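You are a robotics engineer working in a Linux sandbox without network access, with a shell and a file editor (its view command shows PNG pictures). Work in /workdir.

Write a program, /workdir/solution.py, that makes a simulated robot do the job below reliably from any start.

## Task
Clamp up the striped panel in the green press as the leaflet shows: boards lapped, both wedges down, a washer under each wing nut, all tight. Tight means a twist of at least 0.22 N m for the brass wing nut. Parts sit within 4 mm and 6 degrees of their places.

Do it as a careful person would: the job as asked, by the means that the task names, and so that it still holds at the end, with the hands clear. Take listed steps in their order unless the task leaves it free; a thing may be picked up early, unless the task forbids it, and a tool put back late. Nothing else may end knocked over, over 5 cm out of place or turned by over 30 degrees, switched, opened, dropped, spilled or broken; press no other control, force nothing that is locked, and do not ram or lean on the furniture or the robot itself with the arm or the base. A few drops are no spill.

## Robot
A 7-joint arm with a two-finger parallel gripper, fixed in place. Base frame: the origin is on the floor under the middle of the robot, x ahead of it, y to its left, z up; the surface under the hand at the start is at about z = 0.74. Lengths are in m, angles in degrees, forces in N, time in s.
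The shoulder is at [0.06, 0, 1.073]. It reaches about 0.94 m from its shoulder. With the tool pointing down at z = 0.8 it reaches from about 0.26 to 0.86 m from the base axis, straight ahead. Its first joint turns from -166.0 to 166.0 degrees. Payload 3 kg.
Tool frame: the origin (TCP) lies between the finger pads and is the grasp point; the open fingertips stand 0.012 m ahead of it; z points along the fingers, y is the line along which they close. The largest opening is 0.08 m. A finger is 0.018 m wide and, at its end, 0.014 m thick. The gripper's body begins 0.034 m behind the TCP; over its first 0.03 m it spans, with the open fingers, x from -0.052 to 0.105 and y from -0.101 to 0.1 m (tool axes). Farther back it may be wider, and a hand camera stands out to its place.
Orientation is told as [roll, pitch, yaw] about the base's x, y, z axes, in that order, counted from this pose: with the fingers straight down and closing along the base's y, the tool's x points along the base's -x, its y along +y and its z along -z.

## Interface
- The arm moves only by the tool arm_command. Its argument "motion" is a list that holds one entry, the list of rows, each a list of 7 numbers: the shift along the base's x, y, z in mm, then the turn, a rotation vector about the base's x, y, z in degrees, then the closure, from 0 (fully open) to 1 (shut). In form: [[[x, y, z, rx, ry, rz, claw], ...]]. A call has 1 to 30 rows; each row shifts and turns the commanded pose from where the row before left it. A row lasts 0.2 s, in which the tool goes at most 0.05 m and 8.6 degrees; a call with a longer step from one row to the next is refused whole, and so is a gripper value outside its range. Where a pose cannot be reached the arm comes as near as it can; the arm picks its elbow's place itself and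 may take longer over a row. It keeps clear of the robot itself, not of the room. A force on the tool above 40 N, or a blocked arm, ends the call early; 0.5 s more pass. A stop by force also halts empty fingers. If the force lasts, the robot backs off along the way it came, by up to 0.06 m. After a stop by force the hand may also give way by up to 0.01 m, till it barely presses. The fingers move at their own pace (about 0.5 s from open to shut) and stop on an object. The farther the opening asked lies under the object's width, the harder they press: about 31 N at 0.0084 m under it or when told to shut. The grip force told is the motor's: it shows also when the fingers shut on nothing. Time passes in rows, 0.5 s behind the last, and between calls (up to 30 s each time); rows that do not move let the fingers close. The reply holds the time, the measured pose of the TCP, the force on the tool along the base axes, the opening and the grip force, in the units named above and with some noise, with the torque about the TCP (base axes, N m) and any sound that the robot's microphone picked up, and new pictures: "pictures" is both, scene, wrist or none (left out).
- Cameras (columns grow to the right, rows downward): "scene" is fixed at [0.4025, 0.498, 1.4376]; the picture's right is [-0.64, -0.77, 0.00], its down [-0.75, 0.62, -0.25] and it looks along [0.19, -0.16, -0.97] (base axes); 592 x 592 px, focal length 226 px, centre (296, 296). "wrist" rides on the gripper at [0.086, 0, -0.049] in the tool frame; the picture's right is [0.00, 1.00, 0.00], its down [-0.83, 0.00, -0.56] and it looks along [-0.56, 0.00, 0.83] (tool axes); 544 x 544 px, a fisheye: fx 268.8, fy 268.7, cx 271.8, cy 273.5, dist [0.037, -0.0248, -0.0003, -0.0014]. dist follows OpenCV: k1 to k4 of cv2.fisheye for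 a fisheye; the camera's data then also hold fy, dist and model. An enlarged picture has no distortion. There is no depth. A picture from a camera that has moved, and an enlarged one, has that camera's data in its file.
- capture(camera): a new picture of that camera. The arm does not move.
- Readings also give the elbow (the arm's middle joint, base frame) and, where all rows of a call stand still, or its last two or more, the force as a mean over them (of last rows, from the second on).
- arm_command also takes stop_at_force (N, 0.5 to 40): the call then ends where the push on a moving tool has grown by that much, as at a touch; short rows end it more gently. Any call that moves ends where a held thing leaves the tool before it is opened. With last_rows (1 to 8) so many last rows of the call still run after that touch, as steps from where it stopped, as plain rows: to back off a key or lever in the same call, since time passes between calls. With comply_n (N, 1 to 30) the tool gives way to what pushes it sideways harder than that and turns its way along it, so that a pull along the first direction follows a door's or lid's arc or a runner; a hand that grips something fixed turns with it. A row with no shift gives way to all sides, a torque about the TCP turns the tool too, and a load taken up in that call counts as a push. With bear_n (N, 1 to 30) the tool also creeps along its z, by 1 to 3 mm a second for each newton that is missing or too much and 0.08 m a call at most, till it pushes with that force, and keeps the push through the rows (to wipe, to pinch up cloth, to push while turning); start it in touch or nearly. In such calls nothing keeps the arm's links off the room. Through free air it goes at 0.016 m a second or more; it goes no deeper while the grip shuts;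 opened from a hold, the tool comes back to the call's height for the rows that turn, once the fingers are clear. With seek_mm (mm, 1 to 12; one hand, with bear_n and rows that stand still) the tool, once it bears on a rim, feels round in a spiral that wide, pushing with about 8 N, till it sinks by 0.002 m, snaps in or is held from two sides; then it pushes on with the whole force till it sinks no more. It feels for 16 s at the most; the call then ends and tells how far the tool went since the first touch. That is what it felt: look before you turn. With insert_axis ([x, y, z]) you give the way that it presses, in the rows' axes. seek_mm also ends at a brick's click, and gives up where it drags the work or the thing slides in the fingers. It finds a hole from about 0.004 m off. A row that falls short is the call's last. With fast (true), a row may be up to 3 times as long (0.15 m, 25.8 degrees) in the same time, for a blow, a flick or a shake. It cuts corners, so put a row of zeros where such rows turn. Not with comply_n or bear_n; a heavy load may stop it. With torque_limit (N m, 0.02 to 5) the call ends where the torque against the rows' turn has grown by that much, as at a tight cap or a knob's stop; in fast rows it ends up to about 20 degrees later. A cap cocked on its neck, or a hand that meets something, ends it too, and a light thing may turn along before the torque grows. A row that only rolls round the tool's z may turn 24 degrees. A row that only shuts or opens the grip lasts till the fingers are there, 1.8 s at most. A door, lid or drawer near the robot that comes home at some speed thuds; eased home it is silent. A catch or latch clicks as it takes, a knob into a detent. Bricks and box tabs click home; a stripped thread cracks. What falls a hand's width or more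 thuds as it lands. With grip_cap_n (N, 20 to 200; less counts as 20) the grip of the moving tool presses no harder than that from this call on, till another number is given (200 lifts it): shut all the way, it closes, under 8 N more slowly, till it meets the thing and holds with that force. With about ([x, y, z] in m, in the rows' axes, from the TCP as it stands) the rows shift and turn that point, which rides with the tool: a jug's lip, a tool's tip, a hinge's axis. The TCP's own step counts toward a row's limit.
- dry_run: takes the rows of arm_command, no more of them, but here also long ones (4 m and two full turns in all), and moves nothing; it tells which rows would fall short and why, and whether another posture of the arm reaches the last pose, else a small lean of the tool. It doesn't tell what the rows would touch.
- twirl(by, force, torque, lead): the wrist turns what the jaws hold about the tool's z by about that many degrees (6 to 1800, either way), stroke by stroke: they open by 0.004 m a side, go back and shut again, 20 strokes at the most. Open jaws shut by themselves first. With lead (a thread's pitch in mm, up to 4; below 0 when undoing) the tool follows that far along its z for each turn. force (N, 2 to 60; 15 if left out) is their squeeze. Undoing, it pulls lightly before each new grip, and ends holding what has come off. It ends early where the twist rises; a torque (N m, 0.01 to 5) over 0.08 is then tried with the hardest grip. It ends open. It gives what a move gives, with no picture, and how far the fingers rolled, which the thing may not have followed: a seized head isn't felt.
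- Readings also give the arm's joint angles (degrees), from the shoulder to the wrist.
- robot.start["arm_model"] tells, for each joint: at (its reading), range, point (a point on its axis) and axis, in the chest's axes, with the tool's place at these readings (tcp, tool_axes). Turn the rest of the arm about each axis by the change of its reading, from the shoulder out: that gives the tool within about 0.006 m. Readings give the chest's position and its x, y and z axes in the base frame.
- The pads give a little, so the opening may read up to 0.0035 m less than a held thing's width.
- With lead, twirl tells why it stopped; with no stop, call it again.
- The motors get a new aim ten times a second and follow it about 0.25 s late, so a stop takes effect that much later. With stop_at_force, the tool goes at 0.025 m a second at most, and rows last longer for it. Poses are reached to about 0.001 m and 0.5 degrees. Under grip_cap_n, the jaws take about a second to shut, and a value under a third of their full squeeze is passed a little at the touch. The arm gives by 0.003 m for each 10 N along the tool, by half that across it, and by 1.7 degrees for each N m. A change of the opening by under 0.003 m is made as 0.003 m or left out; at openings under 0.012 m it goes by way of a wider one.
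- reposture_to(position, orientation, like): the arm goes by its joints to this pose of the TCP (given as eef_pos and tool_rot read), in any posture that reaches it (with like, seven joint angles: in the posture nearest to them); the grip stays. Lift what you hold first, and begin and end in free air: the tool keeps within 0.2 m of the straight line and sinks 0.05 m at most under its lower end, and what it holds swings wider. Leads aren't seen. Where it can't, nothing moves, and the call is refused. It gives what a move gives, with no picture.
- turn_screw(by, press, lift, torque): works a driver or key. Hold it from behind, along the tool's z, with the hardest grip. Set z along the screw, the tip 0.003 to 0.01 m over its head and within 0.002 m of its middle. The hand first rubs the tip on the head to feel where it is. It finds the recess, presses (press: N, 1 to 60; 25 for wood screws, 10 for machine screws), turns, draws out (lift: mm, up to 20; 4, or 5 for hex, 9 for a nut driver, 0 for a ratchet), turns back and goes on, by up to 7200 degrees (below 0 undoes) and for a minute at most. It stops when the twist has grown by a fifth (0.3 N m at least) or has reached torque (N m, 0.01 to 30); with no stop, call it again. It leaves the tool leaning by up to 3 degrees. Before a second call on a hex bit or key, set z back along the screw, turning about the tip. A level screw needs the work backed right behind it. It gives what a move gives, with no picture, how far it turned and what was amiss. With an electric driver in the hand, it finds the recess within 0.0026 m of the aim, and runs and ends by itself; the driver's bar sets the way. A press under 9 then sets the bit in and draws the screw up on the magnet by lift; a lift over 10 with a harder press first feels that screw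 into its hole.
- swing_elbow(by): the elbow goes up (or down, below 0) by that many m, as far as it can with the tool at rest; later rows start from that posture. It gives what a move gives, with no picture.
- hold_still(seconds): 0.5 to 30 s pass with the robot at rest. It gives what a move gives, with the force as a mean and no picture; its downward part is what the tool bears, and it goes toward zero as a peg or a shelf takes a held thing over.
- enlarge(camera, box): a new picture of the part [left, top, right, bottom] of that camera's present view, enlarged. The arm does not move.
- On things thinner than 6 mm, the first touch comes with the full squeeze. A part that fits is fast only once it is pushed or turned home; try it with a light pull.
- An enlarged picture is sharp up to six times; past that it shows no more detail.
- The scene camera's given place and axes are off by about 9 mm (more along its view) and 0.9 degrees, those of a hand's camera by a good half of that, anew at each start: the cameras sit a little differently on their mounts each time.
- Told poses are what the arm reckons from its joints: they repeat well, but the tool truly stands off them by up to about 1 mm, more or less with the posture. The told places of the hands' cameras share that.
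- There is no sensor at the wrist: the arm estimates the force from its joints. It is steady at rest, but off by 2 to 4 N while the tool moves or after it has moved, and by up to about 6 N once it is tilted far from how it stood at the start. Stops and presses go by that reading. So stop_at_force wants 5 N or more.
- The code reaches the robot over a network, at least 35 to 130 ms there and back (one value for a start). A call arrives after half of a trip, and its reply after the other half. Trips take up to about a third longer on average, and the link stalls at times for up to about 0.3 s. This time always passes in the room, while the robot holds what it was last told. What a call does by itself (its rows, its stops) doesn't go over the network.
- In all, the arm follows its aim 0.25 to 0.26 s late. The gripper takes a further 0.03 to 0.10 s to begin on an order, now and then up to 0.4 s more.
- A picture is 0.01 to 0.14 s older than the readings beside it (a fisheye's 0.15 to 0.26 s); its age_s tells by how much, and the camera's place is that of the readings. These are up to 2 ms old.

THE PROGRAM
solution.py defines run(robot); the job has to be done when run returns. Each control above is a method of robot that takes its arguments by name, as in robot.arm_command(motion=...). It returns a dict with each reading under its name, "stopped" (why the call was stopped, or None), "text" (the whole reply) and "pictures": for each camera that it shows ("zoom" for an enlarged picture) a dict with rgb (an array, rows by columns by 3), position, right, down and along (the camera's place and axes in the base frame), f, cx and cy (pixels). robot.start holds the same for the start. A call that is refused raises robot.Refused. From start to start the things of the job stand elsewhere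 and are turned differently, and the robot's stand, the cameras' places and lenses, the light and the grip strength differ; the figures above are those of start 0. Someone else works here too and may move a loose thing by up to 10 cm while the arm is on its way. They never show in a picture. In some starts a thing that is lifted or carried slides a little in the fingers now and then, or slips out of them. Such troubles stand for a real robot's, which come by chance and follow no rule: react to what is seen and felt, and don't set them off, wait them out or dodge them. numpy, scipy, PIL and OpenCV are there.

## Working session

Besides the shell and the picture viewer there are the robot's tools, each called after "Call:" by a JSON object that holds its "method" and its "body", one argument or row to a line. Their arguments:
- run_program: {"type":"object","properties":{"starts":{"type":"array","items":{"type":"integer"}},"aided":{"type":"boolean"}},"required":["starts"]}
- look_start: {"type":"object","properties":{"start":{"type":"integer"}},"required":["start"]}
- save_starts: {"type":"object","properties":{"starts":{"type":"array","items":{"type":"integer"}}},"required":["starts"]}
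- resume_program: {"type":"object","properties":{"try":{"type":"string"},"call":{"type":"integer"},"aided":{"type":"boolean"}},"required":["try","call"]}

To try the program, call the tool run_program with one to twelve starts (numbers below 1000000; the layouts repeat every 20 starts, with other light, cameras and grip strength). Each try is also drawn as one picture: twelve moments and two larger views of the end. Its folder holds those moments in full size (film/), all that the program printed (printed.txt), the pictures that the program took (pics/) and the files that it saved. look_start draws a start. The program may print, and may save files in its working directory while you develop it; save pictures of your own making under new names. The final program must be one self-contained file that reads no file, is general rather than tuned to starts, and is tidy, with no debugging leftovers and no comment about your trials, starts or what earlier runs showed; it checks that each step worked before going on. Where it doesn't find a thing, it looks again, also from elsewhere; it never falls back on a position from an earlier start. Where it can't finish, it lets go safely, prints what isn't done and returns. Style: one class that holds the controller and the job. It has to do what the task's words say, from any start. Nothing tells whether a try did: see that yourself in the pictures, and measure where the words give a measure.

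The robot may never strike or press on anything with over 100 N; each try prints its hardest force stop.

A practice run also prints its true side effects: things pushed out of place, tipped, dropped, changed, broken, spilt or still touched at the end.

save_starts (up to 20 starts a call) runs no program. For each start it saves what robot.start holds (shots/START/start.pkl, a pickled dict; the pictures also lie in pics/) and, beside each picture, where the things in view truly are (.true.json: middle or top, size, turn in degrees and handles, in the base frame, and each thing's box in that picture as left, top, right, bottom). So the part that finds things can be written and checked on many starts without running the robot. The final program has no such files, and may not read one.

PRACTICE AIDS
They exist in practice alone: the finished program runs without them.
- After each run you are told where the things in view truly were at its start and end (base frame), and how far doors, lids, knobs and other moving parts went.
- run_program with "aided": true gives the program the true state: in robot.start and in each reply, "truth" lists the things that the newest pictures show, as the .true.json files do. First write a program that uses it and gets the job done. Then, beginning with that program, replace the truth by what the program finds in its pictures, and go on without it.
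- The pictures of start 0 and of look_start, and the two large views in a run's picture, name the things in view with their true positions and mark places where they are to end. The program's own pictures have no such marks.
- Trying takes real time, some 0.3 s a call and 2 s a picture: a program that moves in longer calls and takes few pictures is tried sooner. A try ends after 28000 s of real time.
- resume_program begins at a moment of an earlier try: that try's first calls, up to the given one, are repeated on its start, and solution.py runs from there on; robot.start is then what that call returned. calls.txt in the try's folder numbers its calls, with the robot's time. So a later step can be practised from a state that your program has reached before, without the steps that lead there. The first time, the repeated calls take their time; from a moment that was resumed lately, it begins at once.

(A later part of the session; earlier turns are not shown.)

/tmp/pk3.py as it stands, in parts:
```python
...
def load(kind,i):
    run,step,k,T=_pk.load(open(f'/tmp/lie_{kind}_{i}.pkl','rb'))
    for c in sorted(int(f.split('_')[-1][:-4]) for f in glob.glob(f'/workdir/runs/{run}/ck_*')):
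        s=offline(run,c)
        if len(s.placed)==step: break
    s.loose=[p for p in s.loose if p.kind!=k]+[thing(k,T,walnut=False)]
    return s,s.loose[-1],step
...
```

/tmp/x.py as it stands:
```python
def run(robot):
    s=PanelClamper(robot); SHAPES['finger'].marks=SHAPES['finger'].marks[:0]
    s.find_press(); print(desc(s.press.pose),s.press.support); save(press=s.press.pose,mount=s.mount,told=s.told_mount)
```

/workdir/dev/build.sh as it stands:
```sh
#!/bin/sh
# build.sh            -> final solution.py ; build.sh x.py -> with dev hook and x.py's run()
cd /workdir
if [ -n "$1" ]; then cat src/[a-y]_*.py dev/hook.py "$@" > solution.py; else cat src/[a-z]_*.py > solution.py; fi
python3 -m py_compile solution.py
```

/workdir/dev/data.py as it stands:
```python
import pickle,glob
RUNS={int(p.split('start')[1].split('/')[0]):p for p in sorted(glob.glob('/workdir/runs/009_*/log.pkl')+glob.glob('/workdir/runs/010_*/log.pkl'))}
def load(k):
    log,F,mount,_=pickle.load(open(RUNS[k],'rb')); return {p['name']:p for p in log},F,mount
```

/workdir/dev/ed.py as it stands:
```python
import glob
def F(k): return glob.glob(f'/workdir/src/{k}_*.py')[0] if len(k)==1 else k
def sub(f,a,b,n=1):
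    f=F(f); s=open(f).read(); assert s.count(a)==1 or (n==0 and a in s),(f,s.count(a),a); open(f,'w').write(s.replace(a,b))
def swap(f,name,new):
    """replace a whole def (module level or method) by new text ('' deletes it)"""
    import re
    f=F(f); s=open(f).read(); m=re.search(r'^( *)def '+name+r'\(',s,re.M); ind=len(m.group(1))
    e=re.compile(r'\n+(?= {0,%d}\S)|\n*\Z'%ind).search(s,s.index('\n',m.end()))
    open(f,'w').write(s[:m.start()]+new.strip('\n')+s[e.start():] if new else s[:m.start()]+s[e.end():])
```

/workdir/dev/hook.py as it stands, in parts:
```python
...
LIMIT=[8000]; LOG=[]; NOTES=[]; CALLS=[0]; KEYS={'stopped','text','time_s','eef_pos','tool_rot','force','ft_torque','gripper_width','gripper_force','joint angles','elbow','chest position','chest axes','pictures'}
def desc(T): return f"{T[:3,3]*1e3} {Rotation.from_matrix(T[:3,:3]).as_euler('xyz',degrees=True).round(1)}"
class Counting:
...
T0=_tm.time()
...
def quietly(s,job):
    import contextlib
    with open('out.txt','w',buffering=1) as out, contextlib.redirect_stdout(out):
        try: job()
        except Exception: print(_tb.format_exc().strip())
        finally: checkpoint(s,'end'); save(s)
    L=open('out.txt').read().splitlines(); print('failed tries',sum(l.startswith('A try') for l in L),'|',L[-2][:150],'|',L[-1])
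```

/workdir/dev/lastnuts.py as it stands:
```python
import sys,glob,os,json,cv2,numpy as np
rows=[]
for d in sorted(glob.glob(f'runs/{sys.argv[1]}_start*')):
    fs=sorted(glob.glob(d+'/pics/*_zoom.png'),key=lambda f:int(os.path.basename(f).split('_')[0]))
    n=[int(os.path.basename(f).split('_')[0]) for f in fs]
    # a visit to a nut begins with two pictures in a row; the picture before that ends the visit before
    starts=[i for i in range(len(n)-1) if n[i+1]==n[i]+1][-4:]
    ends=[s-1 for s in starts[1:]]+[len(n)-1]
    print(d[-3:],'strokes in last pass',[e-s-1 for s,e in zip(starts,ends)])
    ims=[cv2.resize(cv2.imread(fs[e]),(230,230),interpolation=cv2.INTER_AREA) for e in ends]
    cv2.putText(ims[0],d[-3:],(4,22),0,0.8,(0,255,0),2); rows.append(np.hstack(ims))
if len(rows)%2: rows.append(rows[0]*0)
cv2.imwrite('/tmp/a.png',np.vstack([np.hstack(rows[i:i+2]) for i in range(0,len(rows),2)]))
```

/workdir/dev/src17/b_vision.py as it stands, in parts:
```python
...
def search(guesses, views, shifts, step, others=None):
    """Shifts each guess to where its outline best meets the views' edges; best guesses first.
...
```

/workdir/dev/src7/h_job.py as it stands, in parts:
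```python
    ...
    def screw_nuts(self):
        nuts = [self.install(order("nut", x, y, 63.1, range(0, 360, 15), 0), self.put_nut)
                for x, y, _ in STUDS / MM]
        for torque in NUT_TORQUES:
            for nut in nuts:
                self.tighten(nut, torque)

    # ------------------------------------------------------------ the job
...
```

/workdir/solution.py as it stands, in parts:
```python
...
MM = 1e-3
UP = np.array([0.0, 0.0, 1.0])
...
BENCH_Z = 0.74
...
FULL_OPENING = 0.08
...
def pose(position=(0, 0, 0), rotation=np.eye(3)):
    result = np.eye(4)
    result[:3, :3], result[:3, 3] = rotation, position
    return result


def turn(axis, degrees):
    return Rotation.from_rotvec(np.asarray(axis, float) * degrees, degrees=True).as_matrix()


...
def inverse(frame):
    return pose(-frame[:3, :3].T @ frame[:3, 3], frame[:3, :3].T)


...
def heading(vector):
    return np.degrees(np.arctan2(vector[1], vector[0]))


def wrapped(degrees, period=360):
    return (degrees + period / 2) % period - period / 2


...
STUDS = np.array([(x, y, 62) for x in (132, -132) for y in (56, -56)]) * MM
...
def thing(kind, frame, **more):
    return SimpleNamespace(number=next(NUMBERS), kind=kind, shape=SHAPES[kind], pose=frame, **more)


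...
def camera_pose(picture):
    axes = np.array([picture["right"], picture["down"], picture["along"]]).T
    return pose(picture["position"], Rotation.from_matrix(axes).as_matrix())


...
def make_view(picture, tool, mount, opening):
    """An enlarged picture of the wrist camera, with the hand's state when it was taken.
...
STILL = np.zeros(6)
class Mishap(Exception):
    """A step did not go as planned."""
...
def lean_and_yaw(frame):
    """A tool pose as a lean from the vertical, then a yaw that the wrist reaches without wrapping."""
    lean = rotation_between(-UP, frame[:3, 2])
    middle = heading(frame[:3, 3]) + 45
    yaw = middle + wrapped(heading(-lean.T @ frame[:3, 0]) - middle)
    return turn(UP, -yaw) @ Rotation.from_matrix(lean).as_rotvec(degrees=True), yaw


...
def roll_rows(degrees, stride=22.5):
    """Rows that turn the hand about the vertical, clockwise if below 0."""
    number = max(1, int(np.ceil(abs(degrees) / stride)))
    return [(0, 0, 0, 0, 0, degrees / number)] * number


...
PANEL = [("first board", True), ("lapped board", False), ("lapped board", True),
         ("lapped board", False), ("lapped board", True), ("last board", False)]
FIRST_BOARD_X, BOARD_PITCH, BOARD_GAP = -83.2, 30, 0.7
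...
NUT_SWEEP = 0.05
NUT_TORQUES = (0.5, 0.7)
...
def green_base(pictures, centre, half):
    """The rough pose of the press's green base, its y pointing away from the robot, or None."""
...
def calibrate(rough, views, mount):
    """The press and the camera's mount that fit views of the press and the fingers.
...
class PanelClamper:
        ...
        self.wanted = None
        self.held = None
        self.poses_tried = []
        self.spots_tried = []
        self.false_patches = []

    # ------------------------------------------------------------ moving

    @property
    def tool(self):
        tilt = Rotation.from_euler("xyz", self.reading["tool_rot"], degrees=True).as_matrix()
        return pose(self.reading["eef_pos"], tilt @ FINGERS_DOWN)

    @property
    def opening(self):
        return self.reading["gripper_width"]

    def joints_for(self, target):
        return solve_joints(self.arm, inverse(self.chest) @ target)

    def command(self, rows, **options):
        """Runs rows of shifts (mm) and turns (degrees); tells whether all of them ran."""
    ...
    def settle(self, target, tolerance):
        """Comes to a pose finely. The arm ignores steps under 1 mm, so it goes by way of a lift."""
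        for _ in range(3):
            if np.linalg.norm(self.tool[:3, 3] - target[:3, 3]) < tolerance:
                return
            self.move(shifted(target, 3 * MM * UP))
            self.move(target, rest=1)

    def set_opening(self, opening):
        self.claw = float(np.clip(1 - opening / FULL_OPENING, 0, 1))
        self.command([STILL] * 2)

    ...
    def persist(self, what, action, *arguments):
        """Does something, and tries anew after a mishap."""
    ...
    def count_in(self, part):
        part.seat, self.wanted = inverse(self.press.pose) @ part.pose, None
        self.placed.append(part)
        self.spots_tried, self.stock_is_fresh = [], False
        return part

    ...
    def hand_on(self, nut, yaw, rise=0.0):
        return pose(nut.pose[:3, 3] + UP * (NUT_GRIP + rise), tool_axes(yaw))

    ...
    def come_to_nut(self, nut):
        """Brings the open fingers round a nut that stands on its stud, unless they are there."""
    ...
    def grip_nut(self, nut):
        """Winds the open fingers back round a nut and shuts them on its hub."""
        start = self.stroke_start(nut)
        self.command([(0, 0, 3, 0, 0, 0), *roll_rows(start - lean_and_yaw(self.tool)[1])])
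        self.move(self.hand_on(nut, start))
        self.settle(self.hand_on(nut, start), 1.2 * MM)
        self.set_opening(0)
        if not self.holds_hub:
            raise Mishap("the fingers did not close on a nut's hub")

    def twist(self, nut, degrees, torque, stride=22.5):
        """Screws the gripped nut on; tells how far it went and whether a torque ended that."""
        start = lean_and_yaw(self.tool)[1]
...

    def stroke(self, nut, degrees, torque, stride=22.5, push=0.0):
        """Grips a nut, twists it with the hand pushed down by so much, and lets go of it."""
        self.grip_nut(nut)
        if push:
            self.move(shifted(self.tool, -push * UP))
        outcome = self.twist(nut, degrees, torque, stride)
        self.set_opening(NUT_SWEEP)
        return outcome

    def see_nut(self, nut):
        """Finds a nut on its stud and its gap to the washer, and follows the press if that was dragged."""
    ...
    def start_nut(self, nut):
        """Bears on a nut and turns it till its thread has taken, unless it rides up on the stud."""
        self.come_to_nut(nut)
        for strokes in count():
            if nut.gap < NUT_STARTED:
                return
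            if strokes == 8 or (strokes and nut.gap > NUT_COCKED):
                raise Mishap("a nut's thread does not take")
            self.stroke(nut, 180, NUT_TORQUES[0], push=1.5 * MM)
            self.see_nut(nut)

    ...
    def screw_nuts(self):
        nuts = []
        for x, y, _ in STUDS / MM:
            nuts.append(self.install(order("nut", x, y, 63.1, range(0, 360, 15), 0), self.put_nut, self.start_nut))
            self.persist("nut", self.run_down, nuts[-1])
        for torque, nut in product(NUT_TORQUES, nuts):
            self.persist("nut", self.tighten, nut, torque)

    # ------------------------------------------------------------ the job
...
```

View /tmp/a.png

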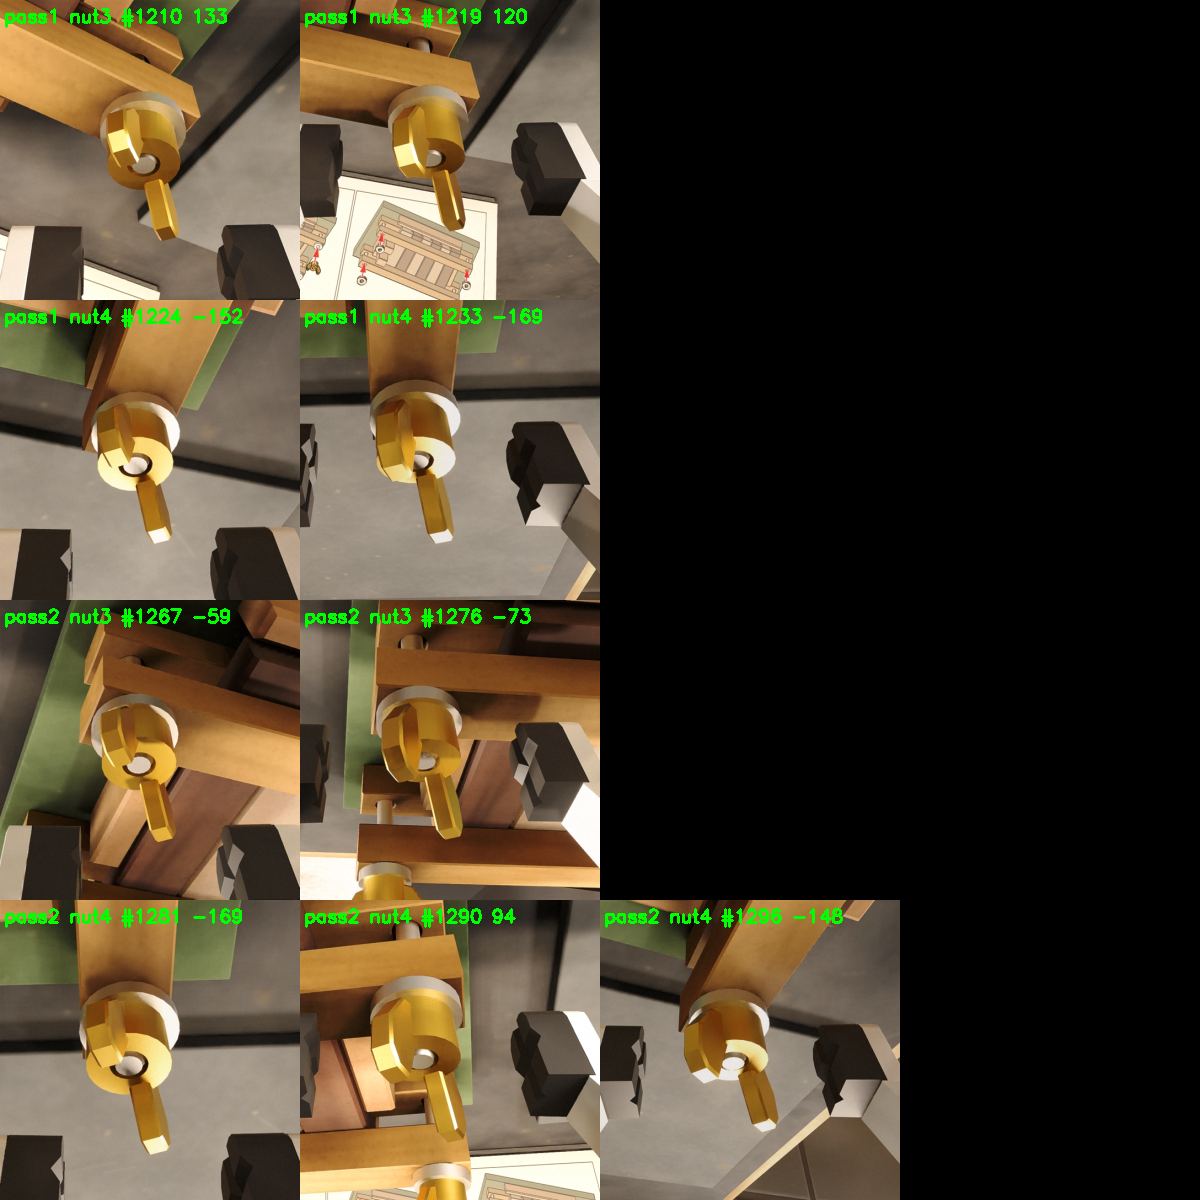

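```bash
cd /workdir; cat > dev/tight.py <<'E'
import re,glob,sys,numpy as np
S=[]
for pat in sys.argv[1:]:
  for f in sorted(glob.glob(f'runs/{pat}_start*/out.txt')):
    L=open(f).read().splitlines()
    if not any('clamped up' in l for l in L): continue
    vis=[]; cur=[]
    for i,l in enumerate(L):
        m=re.search(r'stroke (-?\d+) (True|False) limit ([\d.]+) Tz open (\S+)',l)
        if m:
            y=next((re.search(r'gap (\S+) yaw off (\S+)',x) for x in L[i+1:i+3] if 'yaw off' in x),None)
            cur.append((int(m[1]),m[2]=='True',float(m[3]),float(m[4]),float(y[1]) if y else np.nan,float(y[2]) if y else np.nan))
        if l.startswith('== call') and l.endswith('nut'): vis.append(cur); cur=[]
    vis=vis[-8:]
    for k in range(4):
        if vis[k] and vis[k+4]: S.append((f[5:-8],k+1,vis[k],vis[k+4]))
print(len(S),'nuts')
for p in (2,3):
    y=np.array([s[p][-1][5] for s in S]); print('pass',p-1,'lag histogram',dict(zip(*[a.tolist() for a in np.unique(y//2*2,return_counts=True)])))
for s in S:
    if abs(s[3][-1][5])<9 or abs(s[2][-1][5])<5: print(s[0],s[1],[(a[0],a[3],a[5]) for a in s[2]],'|',[(a[0],a[3],a[5]) for a in s[3]])
E
python3 dev/tight.py 055 056 | cut -c1-220 | head -70
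```

```text
88 nuts
pass 1 lag histogram {0.0: 13, 2.0: 7, 6.0: 3, 8.0: 11, 10.0: 38, 12.0: 16}
pass 2 lag histogram {8.0: 5, 10.0: 30, 12.0: 49, 14.0: 4}
055_start180 1 [(131, 0.09, 0.0), (140, 0.11, 0.0)] | [(13, 0.18, 13.0)]
055_start180 2 [(180, -0.01, 0.0), (178, 0.03, 3.0)] | [(14, 0.25, 13.0)]
055_start181 4 [(30, 0.03, 0.0)] | [(120, 0.15, 9.0)]
055_start184 1 [(180, -0.03, 0.0), (127, 0.15, 1.0)] | [(40, 0.0, 12.0)]
055_start184 2 [(134, 0.09, 2.0)] | [(13, 0.08, 11.0)]
055_start184 3 [(60, 0.11, 0.0)] | [(47, -0.13, 4.0), (57, -0.04, 11.0)]
055_start184 4 [(43, 0.13, 1.0)] | [(61, -0.09, 12.0)]
055_start185 1 [(92, -0.19, -0.0), (180, -0.14, 0.0), (41, -0.11, 1.0)] | [(13, -0.11, 11.0)]
055_start185 4 [(17, 0.06, 1.0)] | [(66, -0.04, 12.0), (17, -0.16, 11.0)]
055_start186 2 [(145, -0.15, 1.0), (13, -0.11, 2.0)] | [(13, 0.02, 13.0)]
055_start186 3 [(12, 0.01, 10.0)] | [(35, -0.08, 8.0)]
055_start188 2 [(54, 0.48, -0.0), (180, 0.37, -0.0), (80, 0.34, 1.0)] | [(13, 0.44, 11.0)]
055_start188 4 [(155, 0.27, 1.0)] | [(54, 0.31, 11.0), (18, 0.25, 13.0)]
056_start197 1 [(180, -0.1, -0.0), (176, -0.02, 1.0)] | [(13, -0.17, 11.0)]
056_start197 3 [(96, 0.05, 2.0)] | [(63, -0.15, 9.0)]
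056_start197 4 [(16, -0.09, 3.0)] | [(13, -0.07, 10.0)]
056_start198 3 [(40, -0.02, 9.0)] | [(70, 0.02, 8.0)]
056_start200 4 [(62, 0.08, 2.0)] | [(99, 0.1, 11.0)]
056_start201 3 [(11, -0.1, 1.0)] | [(67, -0.05, 12.0)]
056_start202 3 [(24, 0.21, 2.0)] | [(34, 0.16, 11.0)]
056_start202 4 [(100, 0.11, 0.0)] | [(50, 0.21, 12.0)]
056_start211 4 [(32, 0.09, 1.0)] | [(78, 0.05, 13.0), (15, 0.01, 12.0)]
```

```bash
cd /workdir && grep -l "held \[" runs/*/out.txt | tr '\n' ' '; for f in $(grep -l "held \[" runs/*/out.txt); do grep -A2 "held \[" $f | grep -v '^--' | paste - - - | sed -E 's/ +/ /g; s/sup.*//; s/limit 0.7//' | cut -c1-170; done | head -60; cat dev/nuts.py | head -30; cat dev/verify.py | head -20
```

```text
runs/030_start47/out.txt  held [0.2, 0.32, 0.62, 0.49] 0.018	 [1124] stroke 14 True  Tz open -0.08	 [1125] nut gap -0.61 yaw off 14 
 held [0.1, 0.25, 0.51, 0.43] 0.0174	 [1141] stroke 14 True  Tz open 0.04	 [1142] nut gap -0.05 yaw off 11 
 held [0.08, 0.04, 0.32, 0.16] 0.0177	 [1158] stroke 13 True  Tz open -0.05	 [1159] nut gap -0.25 yaw off 12 
 held [0.27, 0.3, 0.51, 0.4] 0.0174	 [1175] stroke 49 True  Tz open 0.0	 [1176] nut gap 0.31 yaw off 12 
import sys; A=sys.argv[1:]; sys.argv=sys.argv[:1]
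exec(open('/workdir/dev/why.py').read())
import re
def cases(run,calls=None):
    L={}
    for l in open(f'/workdir/runs/{run}/out.txt'):
        m=re.match(r'\s*\[(\d+)\] nut gap (\S+) yaw off (\S+) sup (\S+) (\S+) off \[\s*(\S+)\s+(\S+)\s*\]',l)
        if m: L[int(m[1])]=list(map(float,m.groups()[1:]))
    for v in loadviews(run,lambda v:v.call in L and (calls is None or v.call in calls) and len(v.parts)>=2):
        a,w=v.parts[-2:]; d=L[v.call]
        nut=thing('nut',shifted(a.pose,np.r_[-v.tool[:2,:2]@d[4:6]*MM,0])); yield v,nut,w.pose[2,3],d
import sys; A=sys.argv[1:]; sys.argv=sys.argv[:1]
exec(open('/workdir/dev/plans.py').read())
from multiprocessing import Pool
def one(r):
    out=[]; s=stock(r); V=loadviews(r,lambda v:v.tag.startswith('survey') and v.call<40); g=np.random.default_rng(0); t=time.process_time()
    for right,views in zip(MAT_PLACES,(V[:3],V[3:6])):
        fr=thing('mat',s.bench@pose((right,-.03,0)))
        for p in s.loose:
            if distance(p,fr)>.3: continue
            row=[]
            for k in range(4):
                d=[np.zeros(3),long_axis(p)*(1,1,0)*.02*g.choice([-1,1]) if is_long(p) else np.array([.015,0,0]),turn(UP,g.uniform(0,360))[0]*.015,turn(UP,g.uniform(0,360))[0]*.05][k]
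                q=thing(p.kind,shifted(p.pose,d)); fit(q,views,[o for o in s.fixed+s.loose if o is not p],reach=3,doubt=spread((1.5,1.5,.4),(.5,.5,1))); row+=[q.support,q.end_support]
            out.append((r,family_of(p.kind),row,distance(p,fr)))
    return out
with Pool(2) as pool: R=sum(pool.map(one,[os.path.basename(r) for g in A for r in sorted(glob.glob(f'/workdir/runs/{g}_*'))]),[])
for f in FAMILIES:
    X=np.array([x[2] for x in R if x[1]==f]); M=np.minimum(X[:,::2],X[:,1::2]); print(f,len(X),'sup',np.percentile(X[:,0],[0,2,10,50]),'min',np.percentile(M[:,0],[0,2,10,50]),'| lengthwise',np.percentile(M[:,1],[50,90,100]),'other',np.percentile(M[:,2:],[50,90,98,100]))
for x in sorted(R,key=lambda x:min(x[2][:2]))[:10]: print(x[0],x[1],np.array(x[2][:2]),'%.2f'%x[3])
```

Call:
{"method": "save_starts", "body": {
  "starts": [207]
}}

```text
shots/207: start.pkl, pics/000_scene.true.json, pics/000_wrist.true.json
```

```bash
cd /workdir && ls runs/058_start207/pics | sort -n | head -24 | tr '\n' ' '; f=$(ls runs/058_start207/pics/*_zoom.json | sort -t/ -k4 -n | head -1); cat $f | tr -d ' \n' | cut -c1-500; echo; cat dev/lib.py | head -20 | cut -c1-200
```

```text
000_scene.json 000_scene.png 000_wrist.json 000_wrist.png 002_zoom.json 002_zoom.png 003_wrist.json 003_wrist.png 005_zoom.json 005_zoom.png 008_zoom.json 008_zoom.png 010_zoom.json 010_zoom.png 013_zoom.json 013_zoom.png 016_zoom.json 016_zoom.png 018_zoom.json 018_zoom.png 021_zoom.json 021_zoom.png 023_zoom.json 023_zoom.png {"position":[0.3459,0.2369,1.0996],"right":[-0.2368,0.9716,0.0025],"down":[0.9422,0.229,0.2447],"along":[0.2371,0.0602,-0.9696],"f":374.1,"cx":274.7,"cy":301.4,"age_s":0.19}

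import sys,glob,pickle,time
sys.path.insert(0,'/workdir/dev')
for f in sorted(glob.glob('/workdir/src/[a-d]_*.py')): exec(compile(open(f).read(),f,'exec'))
from data import *
np.set_printoptions(precision=2,suppress=True,linewidth=160)
def views_of(L,mount,names,err=np.zeros(6)):
    return [make_view(L[n],camera_pose(L[n])@inverse(mount),nudged(mount,err),L[n]['opening']) for n in names]
def overlay(view,parts,others=(),col=(255,0,255),im=None):
    im=view.rgb[...,::-1].copy() if im is None else im
    for p in parts:
        e=visible_edges(p,view,[o for o in others if o is not p])
        for q in project(view,apply(p.pose,e[:,:3])): cv2.circle(im,tuple((q*16).round().astype(int).tolist()),12,col,-1,cv2.LINE_AA,4)
    return im
def sheet(ims,cols,name='/tmp/a.png',sz=None):
    ims=[cv2.resize(i,(sz,sz),interpolation=cv2.INTER_AREA) if sz else i for i in ims]
    while len(ims)%cols: ims.append(ims[0]*0)
    cv2.imwrite(name,np.vstack([np.hstack(ims[i:i+cols]) for i in range(0,len(ims),cols)]))
def label(im,t): cv2.putText(im,str(t),(5,22),0,.7,(0,255,0),2); return im
def desc(T): return f"{T[:3,3]*1e3} rpy {Rotation.from_matrix(T[:3,:3]).as_euler('xyz',degrees=True)}"
import json
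```

```bash
cd /workdir && cat > dev/state207.py <<'E'
def state207(robot):
    import json
    st=_pk.load(open('/workdir/shots/207/start.pkl','rb')); s=PanelClamper(SimpleNamespace(start=st))
    if not _os.path.exists('/workdir/dev/c207.pkl'):
        V=[]
        for n in(2,5,8,10,13):
            p={k:np.array(v) if isinstance(v,list) else v for k,v in json.load(open(f'/workdir/runs/058_start207/pics/{n:03d}_zoom.json')).items()}; p['rgb']=cv2.imread(f'/workdir/runs/058_start207/pics/{n:03d}_zoom.png')[...,::-1]
            V.append(make_view(p,camera_pose(p)@inverse(s.told_mount),s.mount,0.08))
        press,mount=calibrate(green_base(st['pictures'].values(),(0,0),0.9),V,s.mount); print(desc(press.pose),press.support); _pk.dump((press.pose,mount),open('/workdir/dev/c207.pkl','wb'))
    T,s.mount=_pk.load(open('/workdir/dev/c207.pkl','rb')); T[:2,3]=(0.4063,0.253); s.press=thing('press',T)
    s.bench=pose((*T[:2,3],BENCH_Z),turn(UP,s.facing-90))
    def add(kind,x,y,z): s.count_in(thing(kind,T@pose(np.array([x,y,z])*MM),walnut=False)); return s.placed[-1]
    for y,z in product((56,-56),(8.3,38.3)): add('caul',0,y,z)
    for i,(k,_) in enumerate(PANEL): add(k,FIRST_BOARD_X+30*i,0,23.3)
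    for y in(22,-22): add('wedge',97.4,y,26.5)
    for x,y,_ in STUDS/MM: add('washer',x,y,48.4)
    nuts=[add('nut',x,y,55.9) for x,y,_ in STUDS/MM]
    if robot: s.robot=Counting(robot); s.reading=robot.start; s.claw=1-NUT_SWEEP/FULL_OPENING
    return s,nuts
E
cat > dev/curve.py <<'E'
def run(robot):
    s,nuts=state207(robot); LIMIT[0]=1500
    def Tz(): return s.reading['ft_torque'][2]
    def job():
        for k in(2,3,0):
            nut=nuts[k]; s.come_to_nut(nut); y0=heading(nut.pose[:3,0]); s.grip_nut(nut); a0=lean_and_yaw(s.tool)[1]; C=[Tz()]; O=[]
            for i in range(30):
                s.command(roll_rows(-2)); C.append(Tz()); O.append(round(s.opening*1e3,1))
                if np.mean(C[-2:])>0.85: break
            a1=lean_and_yaw(s.tool)[1]; H=[]
            for i in range(3): s.command([STILL]); H.append(Tz())
            s.set_opening(NUT_SWEEP); F=[Tz()]
            for i in range(3): s.command([STILL]); F.append(Tz())
            G=[]
            for i in range(4): s.command(roll_rows(-2)); G.append(Tz())
            B=[]
            for i in range(4): s.command(roll_rows(2)); B.append(Tz())
            s.see_nut(nut); print('NUT',k+1,'tool turned %.1f nut turned %.1f'%(a0-a1,wrapped(y0-heading(nut.pose[:3,0]),180)),'\n curve',C,'\n open',O,'\n held',H,'free',F,'free cw',G,'free ccw',B)
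    quietly(s,job); print(''.join(l for l in open('out.txt') if l[:4] in('NUT ',' cur',' hel'))[:1900])
E
sh dev/build.sh dev/state207.py dev/curve.py && python3 -c "
exec(open('solution.py').read()); s,n=state207(None); print([x.pose[:3,3] for x in n])"
```

```text
[407.6  252.78 759.71] [  0.    0.  -77.3] 0.8456768772154493
[array([0.49, 0.14, 0.82]), array([0.38, 0.11, 0.82]), array([0.43, 0.39, 0.82]), array([0.32, 0.37, 0.82])]
```

Call:
{"method": "resume_program", "body": {
  "try": "058_start207",
  "call": 1229
}}

```text
start 207: the program ran to its end; ended at 1881 s after 0 calls; force stops 0; side effects: none; picture: runs/060_start207/film.png
truly, at the start (base frame, m): walnut edge board middle [0.422, 0.49, 0.755], turned -77.0 degrees; pale lapped board middle [0.38, 0.678, 0.755], turned -77.0 degrees; walnut lapped board middle [0.16, 0.624, 0.755], turned -140.0 degrees; pale lapped board middle [0.408, 0.553, 0.755], turned -77.0 degrees; walnut lapped board middle [0.394, 0.615, 0.755], turned -77.0 degrees; pale edge board middle [0.268, 0.591, 0.755], turned 13.0 degrees; beech wedge middle [0.273, 0.475, 0.774], turned -117.0 degrees; beech wedge middle [0.31, 0.413, 0.762], turned -77.0 degrees; oak caul middle [0.441, 0.056, 0.756], turned 15.0 degrees; thick washer middle [0.513, -0.138, 0.758], turned -75.0 degrees; oak caul middle [0.454, 0.009, 0.756], turned 15.0 degrees; thick washer middle [0.551, -0.128, 0.758], turned -75.0 degrees; oak caul middle [0.466, -0.037, 0.756], turned 15.0 degrees; thick washer middle [0.589, -0.118, 0.758], turned -75.0 degrees; oak caul middle [0.478, -0.084, 0.756], turned 15.0 degrees; thick washer middle [0.628, -0.108, 0.758], turned -75.0 degrees
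truly, at the end (base frame, m): walnut edge board middle [0.389, 0.334, 0.783], turned -78.0 degrees; pale lapped board middle [0.396, 0.305, 0.783], turned -78.0 degrees; walnut lapped board middle [0.413, 0.218, 0.783], turned -78.0 degrees; pale lapped board middle [0.407, 0.247, 0.783], turned -78.0 degrees; walnut lapped board middle [0.402, 0.276, 0.783], turned -78.0 degrees; pale edge board middle [0.42, 0.188, 0.783], turned -77.0 degrees; beech wedge middle [0.406, 0.153, 0.786], turned 101.0 degrees; oak caul middle [0.352, 0.242, 0.798], turned -78.0 degrees; oak caul middle [0.461, 0.265, 0.798], turned 102.0 degrees; oak caul middle [0.461, 0.264, 0.768], turned 102.0 degrees; thick washer middle [0.433, 0.394, 0.808], turned -53.0 degrees; oak caul middle [0.351, 0.241, 0.768], turned 102.0 degrees; thick washer middle [0.324, 0.37, 0.808], turned -53.0 degrees; brass wing nut middle [0.433, 0.394, 0.821], turned -138.0 degrees; brass wing nut middle [0.324, 0.37, 0.821], turned 156.0 degrees; panel press middle [0.406, 0.253, 0.781], turned -78.0 degrees
failed tries 0 | RuntimeError: watchdog | == call 0 t=1881 cpu=3 real=3267 end
```

```bash
cd /workdir && sed -i 's/    s,nuts=state207(robot); LIMIT\[0\]=1500/    global T0; T0=_tm.time(); s,nuts=state207(robot); LIMIT[0]=700/' dev/curve.py && sh dev/build.sh dev/state207.py dev/curve.py && grep -c "global T0" solution.py
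```

```text
1
```

Call:
{"method": "resume_program", "body": {
  "try": "058_start207",
  "call": 1229
}}

```text
start 207: the program ran to its end; ended at 2010 s after 134 calls; force stops 0; side effects: none; picture: runs/061_start207/film.png
truly, at the start (base frame, m): walnut edge board middle [0.422, 0.49, 0.755], turned -77.0 degrees; pale lapped board middle [0.38, 0.678, 0.755], turned -77.0 degrees; walnut lapped board middle [0.16, 0.624, 0.755], turned -140.0 degrees; pale lapped board middle [0.408, 0.553, 0.755], turned -77.0 degrees; walnut lapped board middle [0.394, 0.615, 0.755], turned -77.0 degrees; pale edge board middle [0.268, 0.591, 0.755], turned 13.0 degrees; beech wedge middle [0.273, 0.475, 0.774], turned -117.0 degrees; beech wedge middle [0.31, 0.413, 0.762], turned -77.0 degrees; oak caul middle [0.441, 0.056, 0.756], turned 15.0 degrees; thick washer middle [0.513, -0.138, 0.758], turned -75.0 degrees; oak caul middle [0.454, 0.009, 0.756], turned 15.0 degrees; thick washer middle [0.551, -0.128, 0.758], turned -75.0 degrees; oak caul middle [0.466, -0.037, 0.756], turned 15.0 degrees; thick washer middle [0.589, -0.118, 0.758], turned -75.0 degrees; oak caul middle [0.478, -0.084, 0.756], turned 15.0 degrees; thick washer middle [0.628, -0.108, 0.758], turned -75.0 degrees
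truly, at the end (base frame, m): walnut edge board middle [0.389, 0.335, 0.783], turned -78.0 degrees; pale lapped board middle [0.396, 0.306, 0.783], turned -78.0 degrees; walnut lapped board middle [0.413, 0.218, 0.783], turned -78.0 degrees; pale lapped board middle [0.407, 0.247, 0.783], turned -78.0 degrees; walnut lapped board middle [0.402, 0.276, 0.783], turned -78.0 degrees; pale edge board middle [0.42, 0.188, 0.783], turned -77.0 degrees; beech wedge middle [0.448, 0.163, 0.786], turned 102.0 degrees; beech wedge middle [0.405, 0.153, 0.786], turned 101.0 degrees; oak caul middle [0.351, 0.242, 0.798], turned -78.0 degrees; thick washer middle [0.379, 0.112, 0.807], turned -63.0 degrees; oak caul middle [0.461, 0.265, 0.798], turned 102.0 degrees; thick washer middle [0.488, 0.135, 0.808], turned -57.0 degrees; oak caul middle [0.461, 0.264, 0.768], turned 102.0 degrees; thick washer middle [0.433, 0.394, 0.808], turned -54.0 degrees; oak caul middle [0.351, 0.241, 0.768], turned 102.0 degrees; thick washer middle [0.324, 0.371, 0.808], turned -54.0 degrees
failed tries 0 |  held [1.12, 0.98, 0.93] free [-0.24, -0.24, -0.24, -0.24] free cw [-0.38, -0.24, -0.26, -0.36] free ccw [-0.27, -0.21, -0.25, -0.32] | == call 134 t=2010 cpu=5 real=422 end
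NUT 3 tool turned 58.5 nut turned 46.6 
 curve [-0.07, 0.19, 0.3, 0.39, 0.24, 0.13, 0.07, 0.18, 0.17, 0.09, 0.1, 0.12, 0.27, 0.31, 0.22, 0.42, 0.51, 0.35, 0.4, 0.52, 0.58, 0.59, 0.5, 0.55, 0.55, 0.49, 0.48, 0.37, 0.57, 0.45, 0.46] 
 held [0.29, 0.29, 0.25] free [-0.16, -0.16, -0.16, -0.16] free cw [-0.17, -0.24, -0.23, -0.24] free ccw [-0.24, -0.15, -0.15, -0.25]
NUT 4 tool turned 22.7 nut turned 7.2 
 curve [-0.44, -0.03, 0.1, 0.26, 0.13, 0.24, 0.21, 0.25, 0.26, 0.46, 0.31, 0.53, 0.89, 1.53] 
 held [1.4, 1.27, 1.36] free [-0.13, -0.13, -0.14, -0.14] free cw [-0.08, -0.23, -0.29, -0.22] free ccw [-0.29, -0.2, -0.18, -0.09]
NUT 1 tool turned 17.3 nut turned 2.6 
 curve [-0.28, 0.1, 0.25, 0.19, 0.34, 0.36, 0.42, 0.54, 0.7, 0.94, 1.37] 
 held [1.12, 0.98, 0.93] free [-0.24, -0.24, -0.24, -0.24] free cw [-0.38, -0.24, -0.26, -0.36] free ccw [-0.27, -0.21, -0.25, -0.32]
```

```bash
cd /workdir && python3 - <<'E'
exec(open('dev/ed.py').read())
sub('e','''    def joints_for(self, target):''','''    @property
    def roll_torque(self):
        return self.reading["ft_torque"][2]

    def joints_for(self, target):''')
sub('h','''        """Winds the open fingers back round a nut and shuts them on its hub."""''','''        """Winds the open fingers back round a nut and shuts them on its hub; tells the torque read while open."""''')
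sub('h','''        self.settle(self.hand_on(nut, start), 1.2 * MM)
        self.set_opening(0)
        if not self.holds_hub:
            raise Mishap("the fingers did not close on a nut's hub")
''','''        self.settle(self.hand_on(nut, start), 1.2 * MM)
        unloaded = self.roll_torque
        self.set_opening(0)
        if not self.holds_hub:
            raise Mishap("the fingers did not close on a nut's hub")
        return unloaded
''')
sub('h','def stroke(self, nut, degrees, torque, stride=22.5, push=0.0):','def stroke(self, nut, degrees, torque, push=0.0):')
sub('h','outcome = self.twist(nut, degrees, torque, stride)','outcome = self.twist(nut, degrees, torque)')
sub('h','''        self.come_to_nut(nut)
        for _ in range(8):
            _, resisted = self.stroke(nut, 180, torque, stride=6)
            self.see_nut(nut)
            if resisted and nut.gap < 0.8 * MM:
                return
''','''        """Turns a nut till a torque stops the hand, and on by small steps till it bears about that much.

        Returns the twist that it bore: what the torque falls by as the fingers open.
        """
        self.come_to_nut(nut)
        for _ in range(8):
            unloaded = self.grip_nut(nut)
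            _, resisted = self.twist(nut, 180, torque, stride=6)
            for _ in range(15):
                if resisted and self.roll_torque - unloaded < 0.85 * torque:
                    self.command(roll_rows(-2))
            loaded = self.roll_torque
            self.set_opening(NUT_SWEEP)
            borne = loaded - self.roll_torque
            self.see_nut(nut)
            if resisted and borne > 0.6 * torque and nut.gap < 0.8 * MM:
                return borne
''')
sub('h','''        for torque, nut in product(NUT_TORQUES, nuts):
            self.persist("nut", self.tighten, nut, torque)
''','''        for torque in NUT_TORQUES:
            twists = [self.persist("nut", self.tighten, nut, torque) for nut in nuts]
        print("The wing nuts bear twists of", ", ".join(f"{twist:.2f}" for twist in twists), "N m.")
''')
E
cat > dev/curve2.py <<'E'
_cmd=PanelClamper.command; TR=[]
def _command(s,rows,**k):
    r=_cmd(s,rows,**k)
    if 'torque_limit' in k or (len(rows)==1 and rows[0][5]==-2): TR.append(('S' if k else '')+str(s.roll_torque))
    return r
PanelClamper.command=_command
def run(robot):
    global T0; T0=_tm.time(); s,nuts=state207(robot); LIMIT[0]=450
    def job():
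        for k,tq in((2,0.5),(2,0.7),(3,0.7),(1,0.7)):
            del TR[:]; b=s.persist('nut',s.tighten,nuts[k],tq); print('NUT',k+1,tq,'borne %.2f'%b,'open',s.roll_torque,' '.join(TR))
    quietly(s,job); print(''.join(l for l in open('out.txt') if l[:4]=='NUT ' or 'extra' in l)[:1500])
E
sh dev/build.sh; awk 'length>120' solution.py | wc -l; python3 - <<'E'
# screw_nuts' report, with the steps stubbed
exec(open('/workdir/solution.py').read())
s=PanelClamper.__new__(PanelClamper); s.install=lambda *a:1; s.run_down=lambda n:None; s.tighten=lambda n,t:t; s.screw_nuts()
E
sh dev/build.sh dev/state207.py dev/curve2.py
```

```text
0
The wing nuts bear twists of 0.70, 0.70, 0.70, 0.70 N m.
```

Call:
{"method": "resume_program", "body": {
  "try": "058_start207",
  "call": 1229
}}

```text
start 207: the program ran to its end; ended at 1950 s after 52 calls; force stops 0; side effects: none; picture: runs/062_start207/film.png
truly, at the start (base frame, m): walnut edge board middle [0.422, 0.49, 0.755], turned -77.0 degrees; pale lapped board middle [0.38, 0.678, 0.755], turned -77.0 degrees; walnut lapped board middle [0.16, 0.624, 0.755], turned -140.0 degrees; pale lapped board middle [0.408, 0.553, 0.755], turned -77.0 degrees; walnut lapped board middle [0.394, 0.615, 0.755], turned -77.0 degrees; pale edge board middle [0.268, 0.591, 0.755], turned 13.0 degrees; beech wedge middle [0.273, 0.475, 0.774], turned -117.0 degrees; beech wedge middle [0.31, 0.413, 0.762], turned -77.0 degrees; oak caul middle [0.441, 0.056, 0.756], turned 15.0 degrees; thick washer middle [0.513, -0.138, 0.758], turned -75.0 degrees; oak caul middle [0.454, 0.009, 0.756], turned 15.0 degrees; thick washer middle [0.551, -0.128, 0.758], turned -75.0 degrees; oak caul middle [0.466, -0.037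, 0.756], turned 15.0 degrees; thick washer middle [0.589, -0.118, 0.758], turned -75.0 degrees; oak caul middle [0.478, -0.084, 0.756], turned 15.0 degrees; thick washer middle [0.628, -0.108, 0.758], turned -75.0 degrees
truly, at the end (base frame, m): walnut edge board middle [0.389, 0.335, 0.783], turned -78.0 degrees; pale lapped board middle [0.396, 0.306, 0.783], turned -78.0 degrees; walnut lapped board middle [0.413, 0.218, 0.783], turned -78.0 degrees; pale lapped board middle [0.407, 0.248, 0.783], turned -78.0 degrees; walnut lapped board middle [0.402, 0.277, 0.783], turned -78.0 degrees; pale edge board middle [0.42, 0.188, 0.783], turned -77.0 degrees; beech wedge middle [0.448, 0.163, 0.786], turned 102.0 degrees; beech wedge middle [0.405, 0.154, 0.786], turned 101.0 degrees; oak caul middle [0.351, 0.242, 0.798], turned -78.0 degrees; thick washer middle [0.379, 0.113, 0.807], turned -63.0 degrees; oak caul middle [0.461, 0.266, 0.798], turned 102.0 degrees; thick washer middle [0.488, 0.136, 0.808], turned -57.0 degrees; oak caul middle [0.461, 0.265, 0.768], turned 102.0 degrees; thick washer middle [0.433, 0.395, 0.808], turned -53.0 degrees; oak caul middle [0.351, 0.242, 0.768], turned 102.0 degrees; thick washer middle [0.324, 0.371, 0.808], turned -54.0 degrees
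failed tries 0 | NUT 2 0.7 borne 1.11 open -0.36 S0.3 0.75 | == call 52 t=1950 cpu=5 real=180 end
NUT 3 0.5 borne 0.43 open -0.1 S0.04 0.33
NUT 3 0.7 borne 0.64 open -0.17 S-0.12 0.47
NUT 4 0.7 borne 0.68 open -0.2 S-0.15 0.48
NUT 2 0.7 borne 1.11 open -0.36 S0.3 0.75
```

```bash
cd /workdir && sh dev/build.sh && rm -rf __pycache__ dev/src18 && cp -r src dev/src18 && cp solution.py dev/final_candidate_063.py && grep -c -E "pickle|Counting|/workdir" solution.py; diff dev/final_candidate_058.py solution.py
```

```text
0
1227a1228,1231
>     @property
>     def roll_torque(self):
>         return self.reading["ft_torque"][2]
> 
2235c2239
<         """Winds the open fingers back round a nut and shuts them on its hub."""
---
>         """Winds the open fingers back round a nut and shuts them on its hub; tells the torque read while open."""
2239a2244
>         unloaded = self.roll_torque
2242a2248
>         return unloaded
2254c2260
<     def stroke(self, nut, degrees, torque, stride=22.5, push=0.0):
---
>     def stroke(self, nut, degrees, torque, push=0.0):
2259c2265
<         outcome = self.twist(nut, degrees, torque, stride)
---
>         outcome = self.twist(nut, degrees, torque)
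2328a2335,2338
>         """Turns a nut till a torque stops the hand, and on by small steps till it bears about that much.
> 
>         Returns the twist that it bore: what the torque falls by as the fingers open.
>         """
2331c2341,2348
<             _, resisted = self.stroke(nut, 180, torque, stride=6)
---
>             unloaded = self.grip_nut(nut)
>             _, resisted = self.twist(nut, 180, torque, stride=6)
>             for _ in range(15):
>                 if resisted and self.roll_torque - unloaded < 0.85 * torque:
>                     self.command(roll_rows(-2))
>             loaded = self.roll_torque
>             self.set_opening(NUT_SWEEP)
>             borne = loaded - self.roll_torque
2333,2334c2350,2351
<             if resisted and nut.gap < 0.8 * MM:
<                 return
---
>             if resisted and borne > 0.6 * torque and nut.gap < 0.8 * MM:
>                 return borne
2342,2343c2359,2361
<         for torque, nut in product(NUT_TORQUES, nuts):
<             self.persist("nut", self.tighten, nut, torque)
---
>         for torque in NUT_TORQUES:
>             twists = [self.persist("nut", self.tighten, nut, torque) for nut in nuts]
>         print("The wing nuts bear twists of", ", ".join(f"{twist:.2f}" for twist in twists), "N m.")
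```

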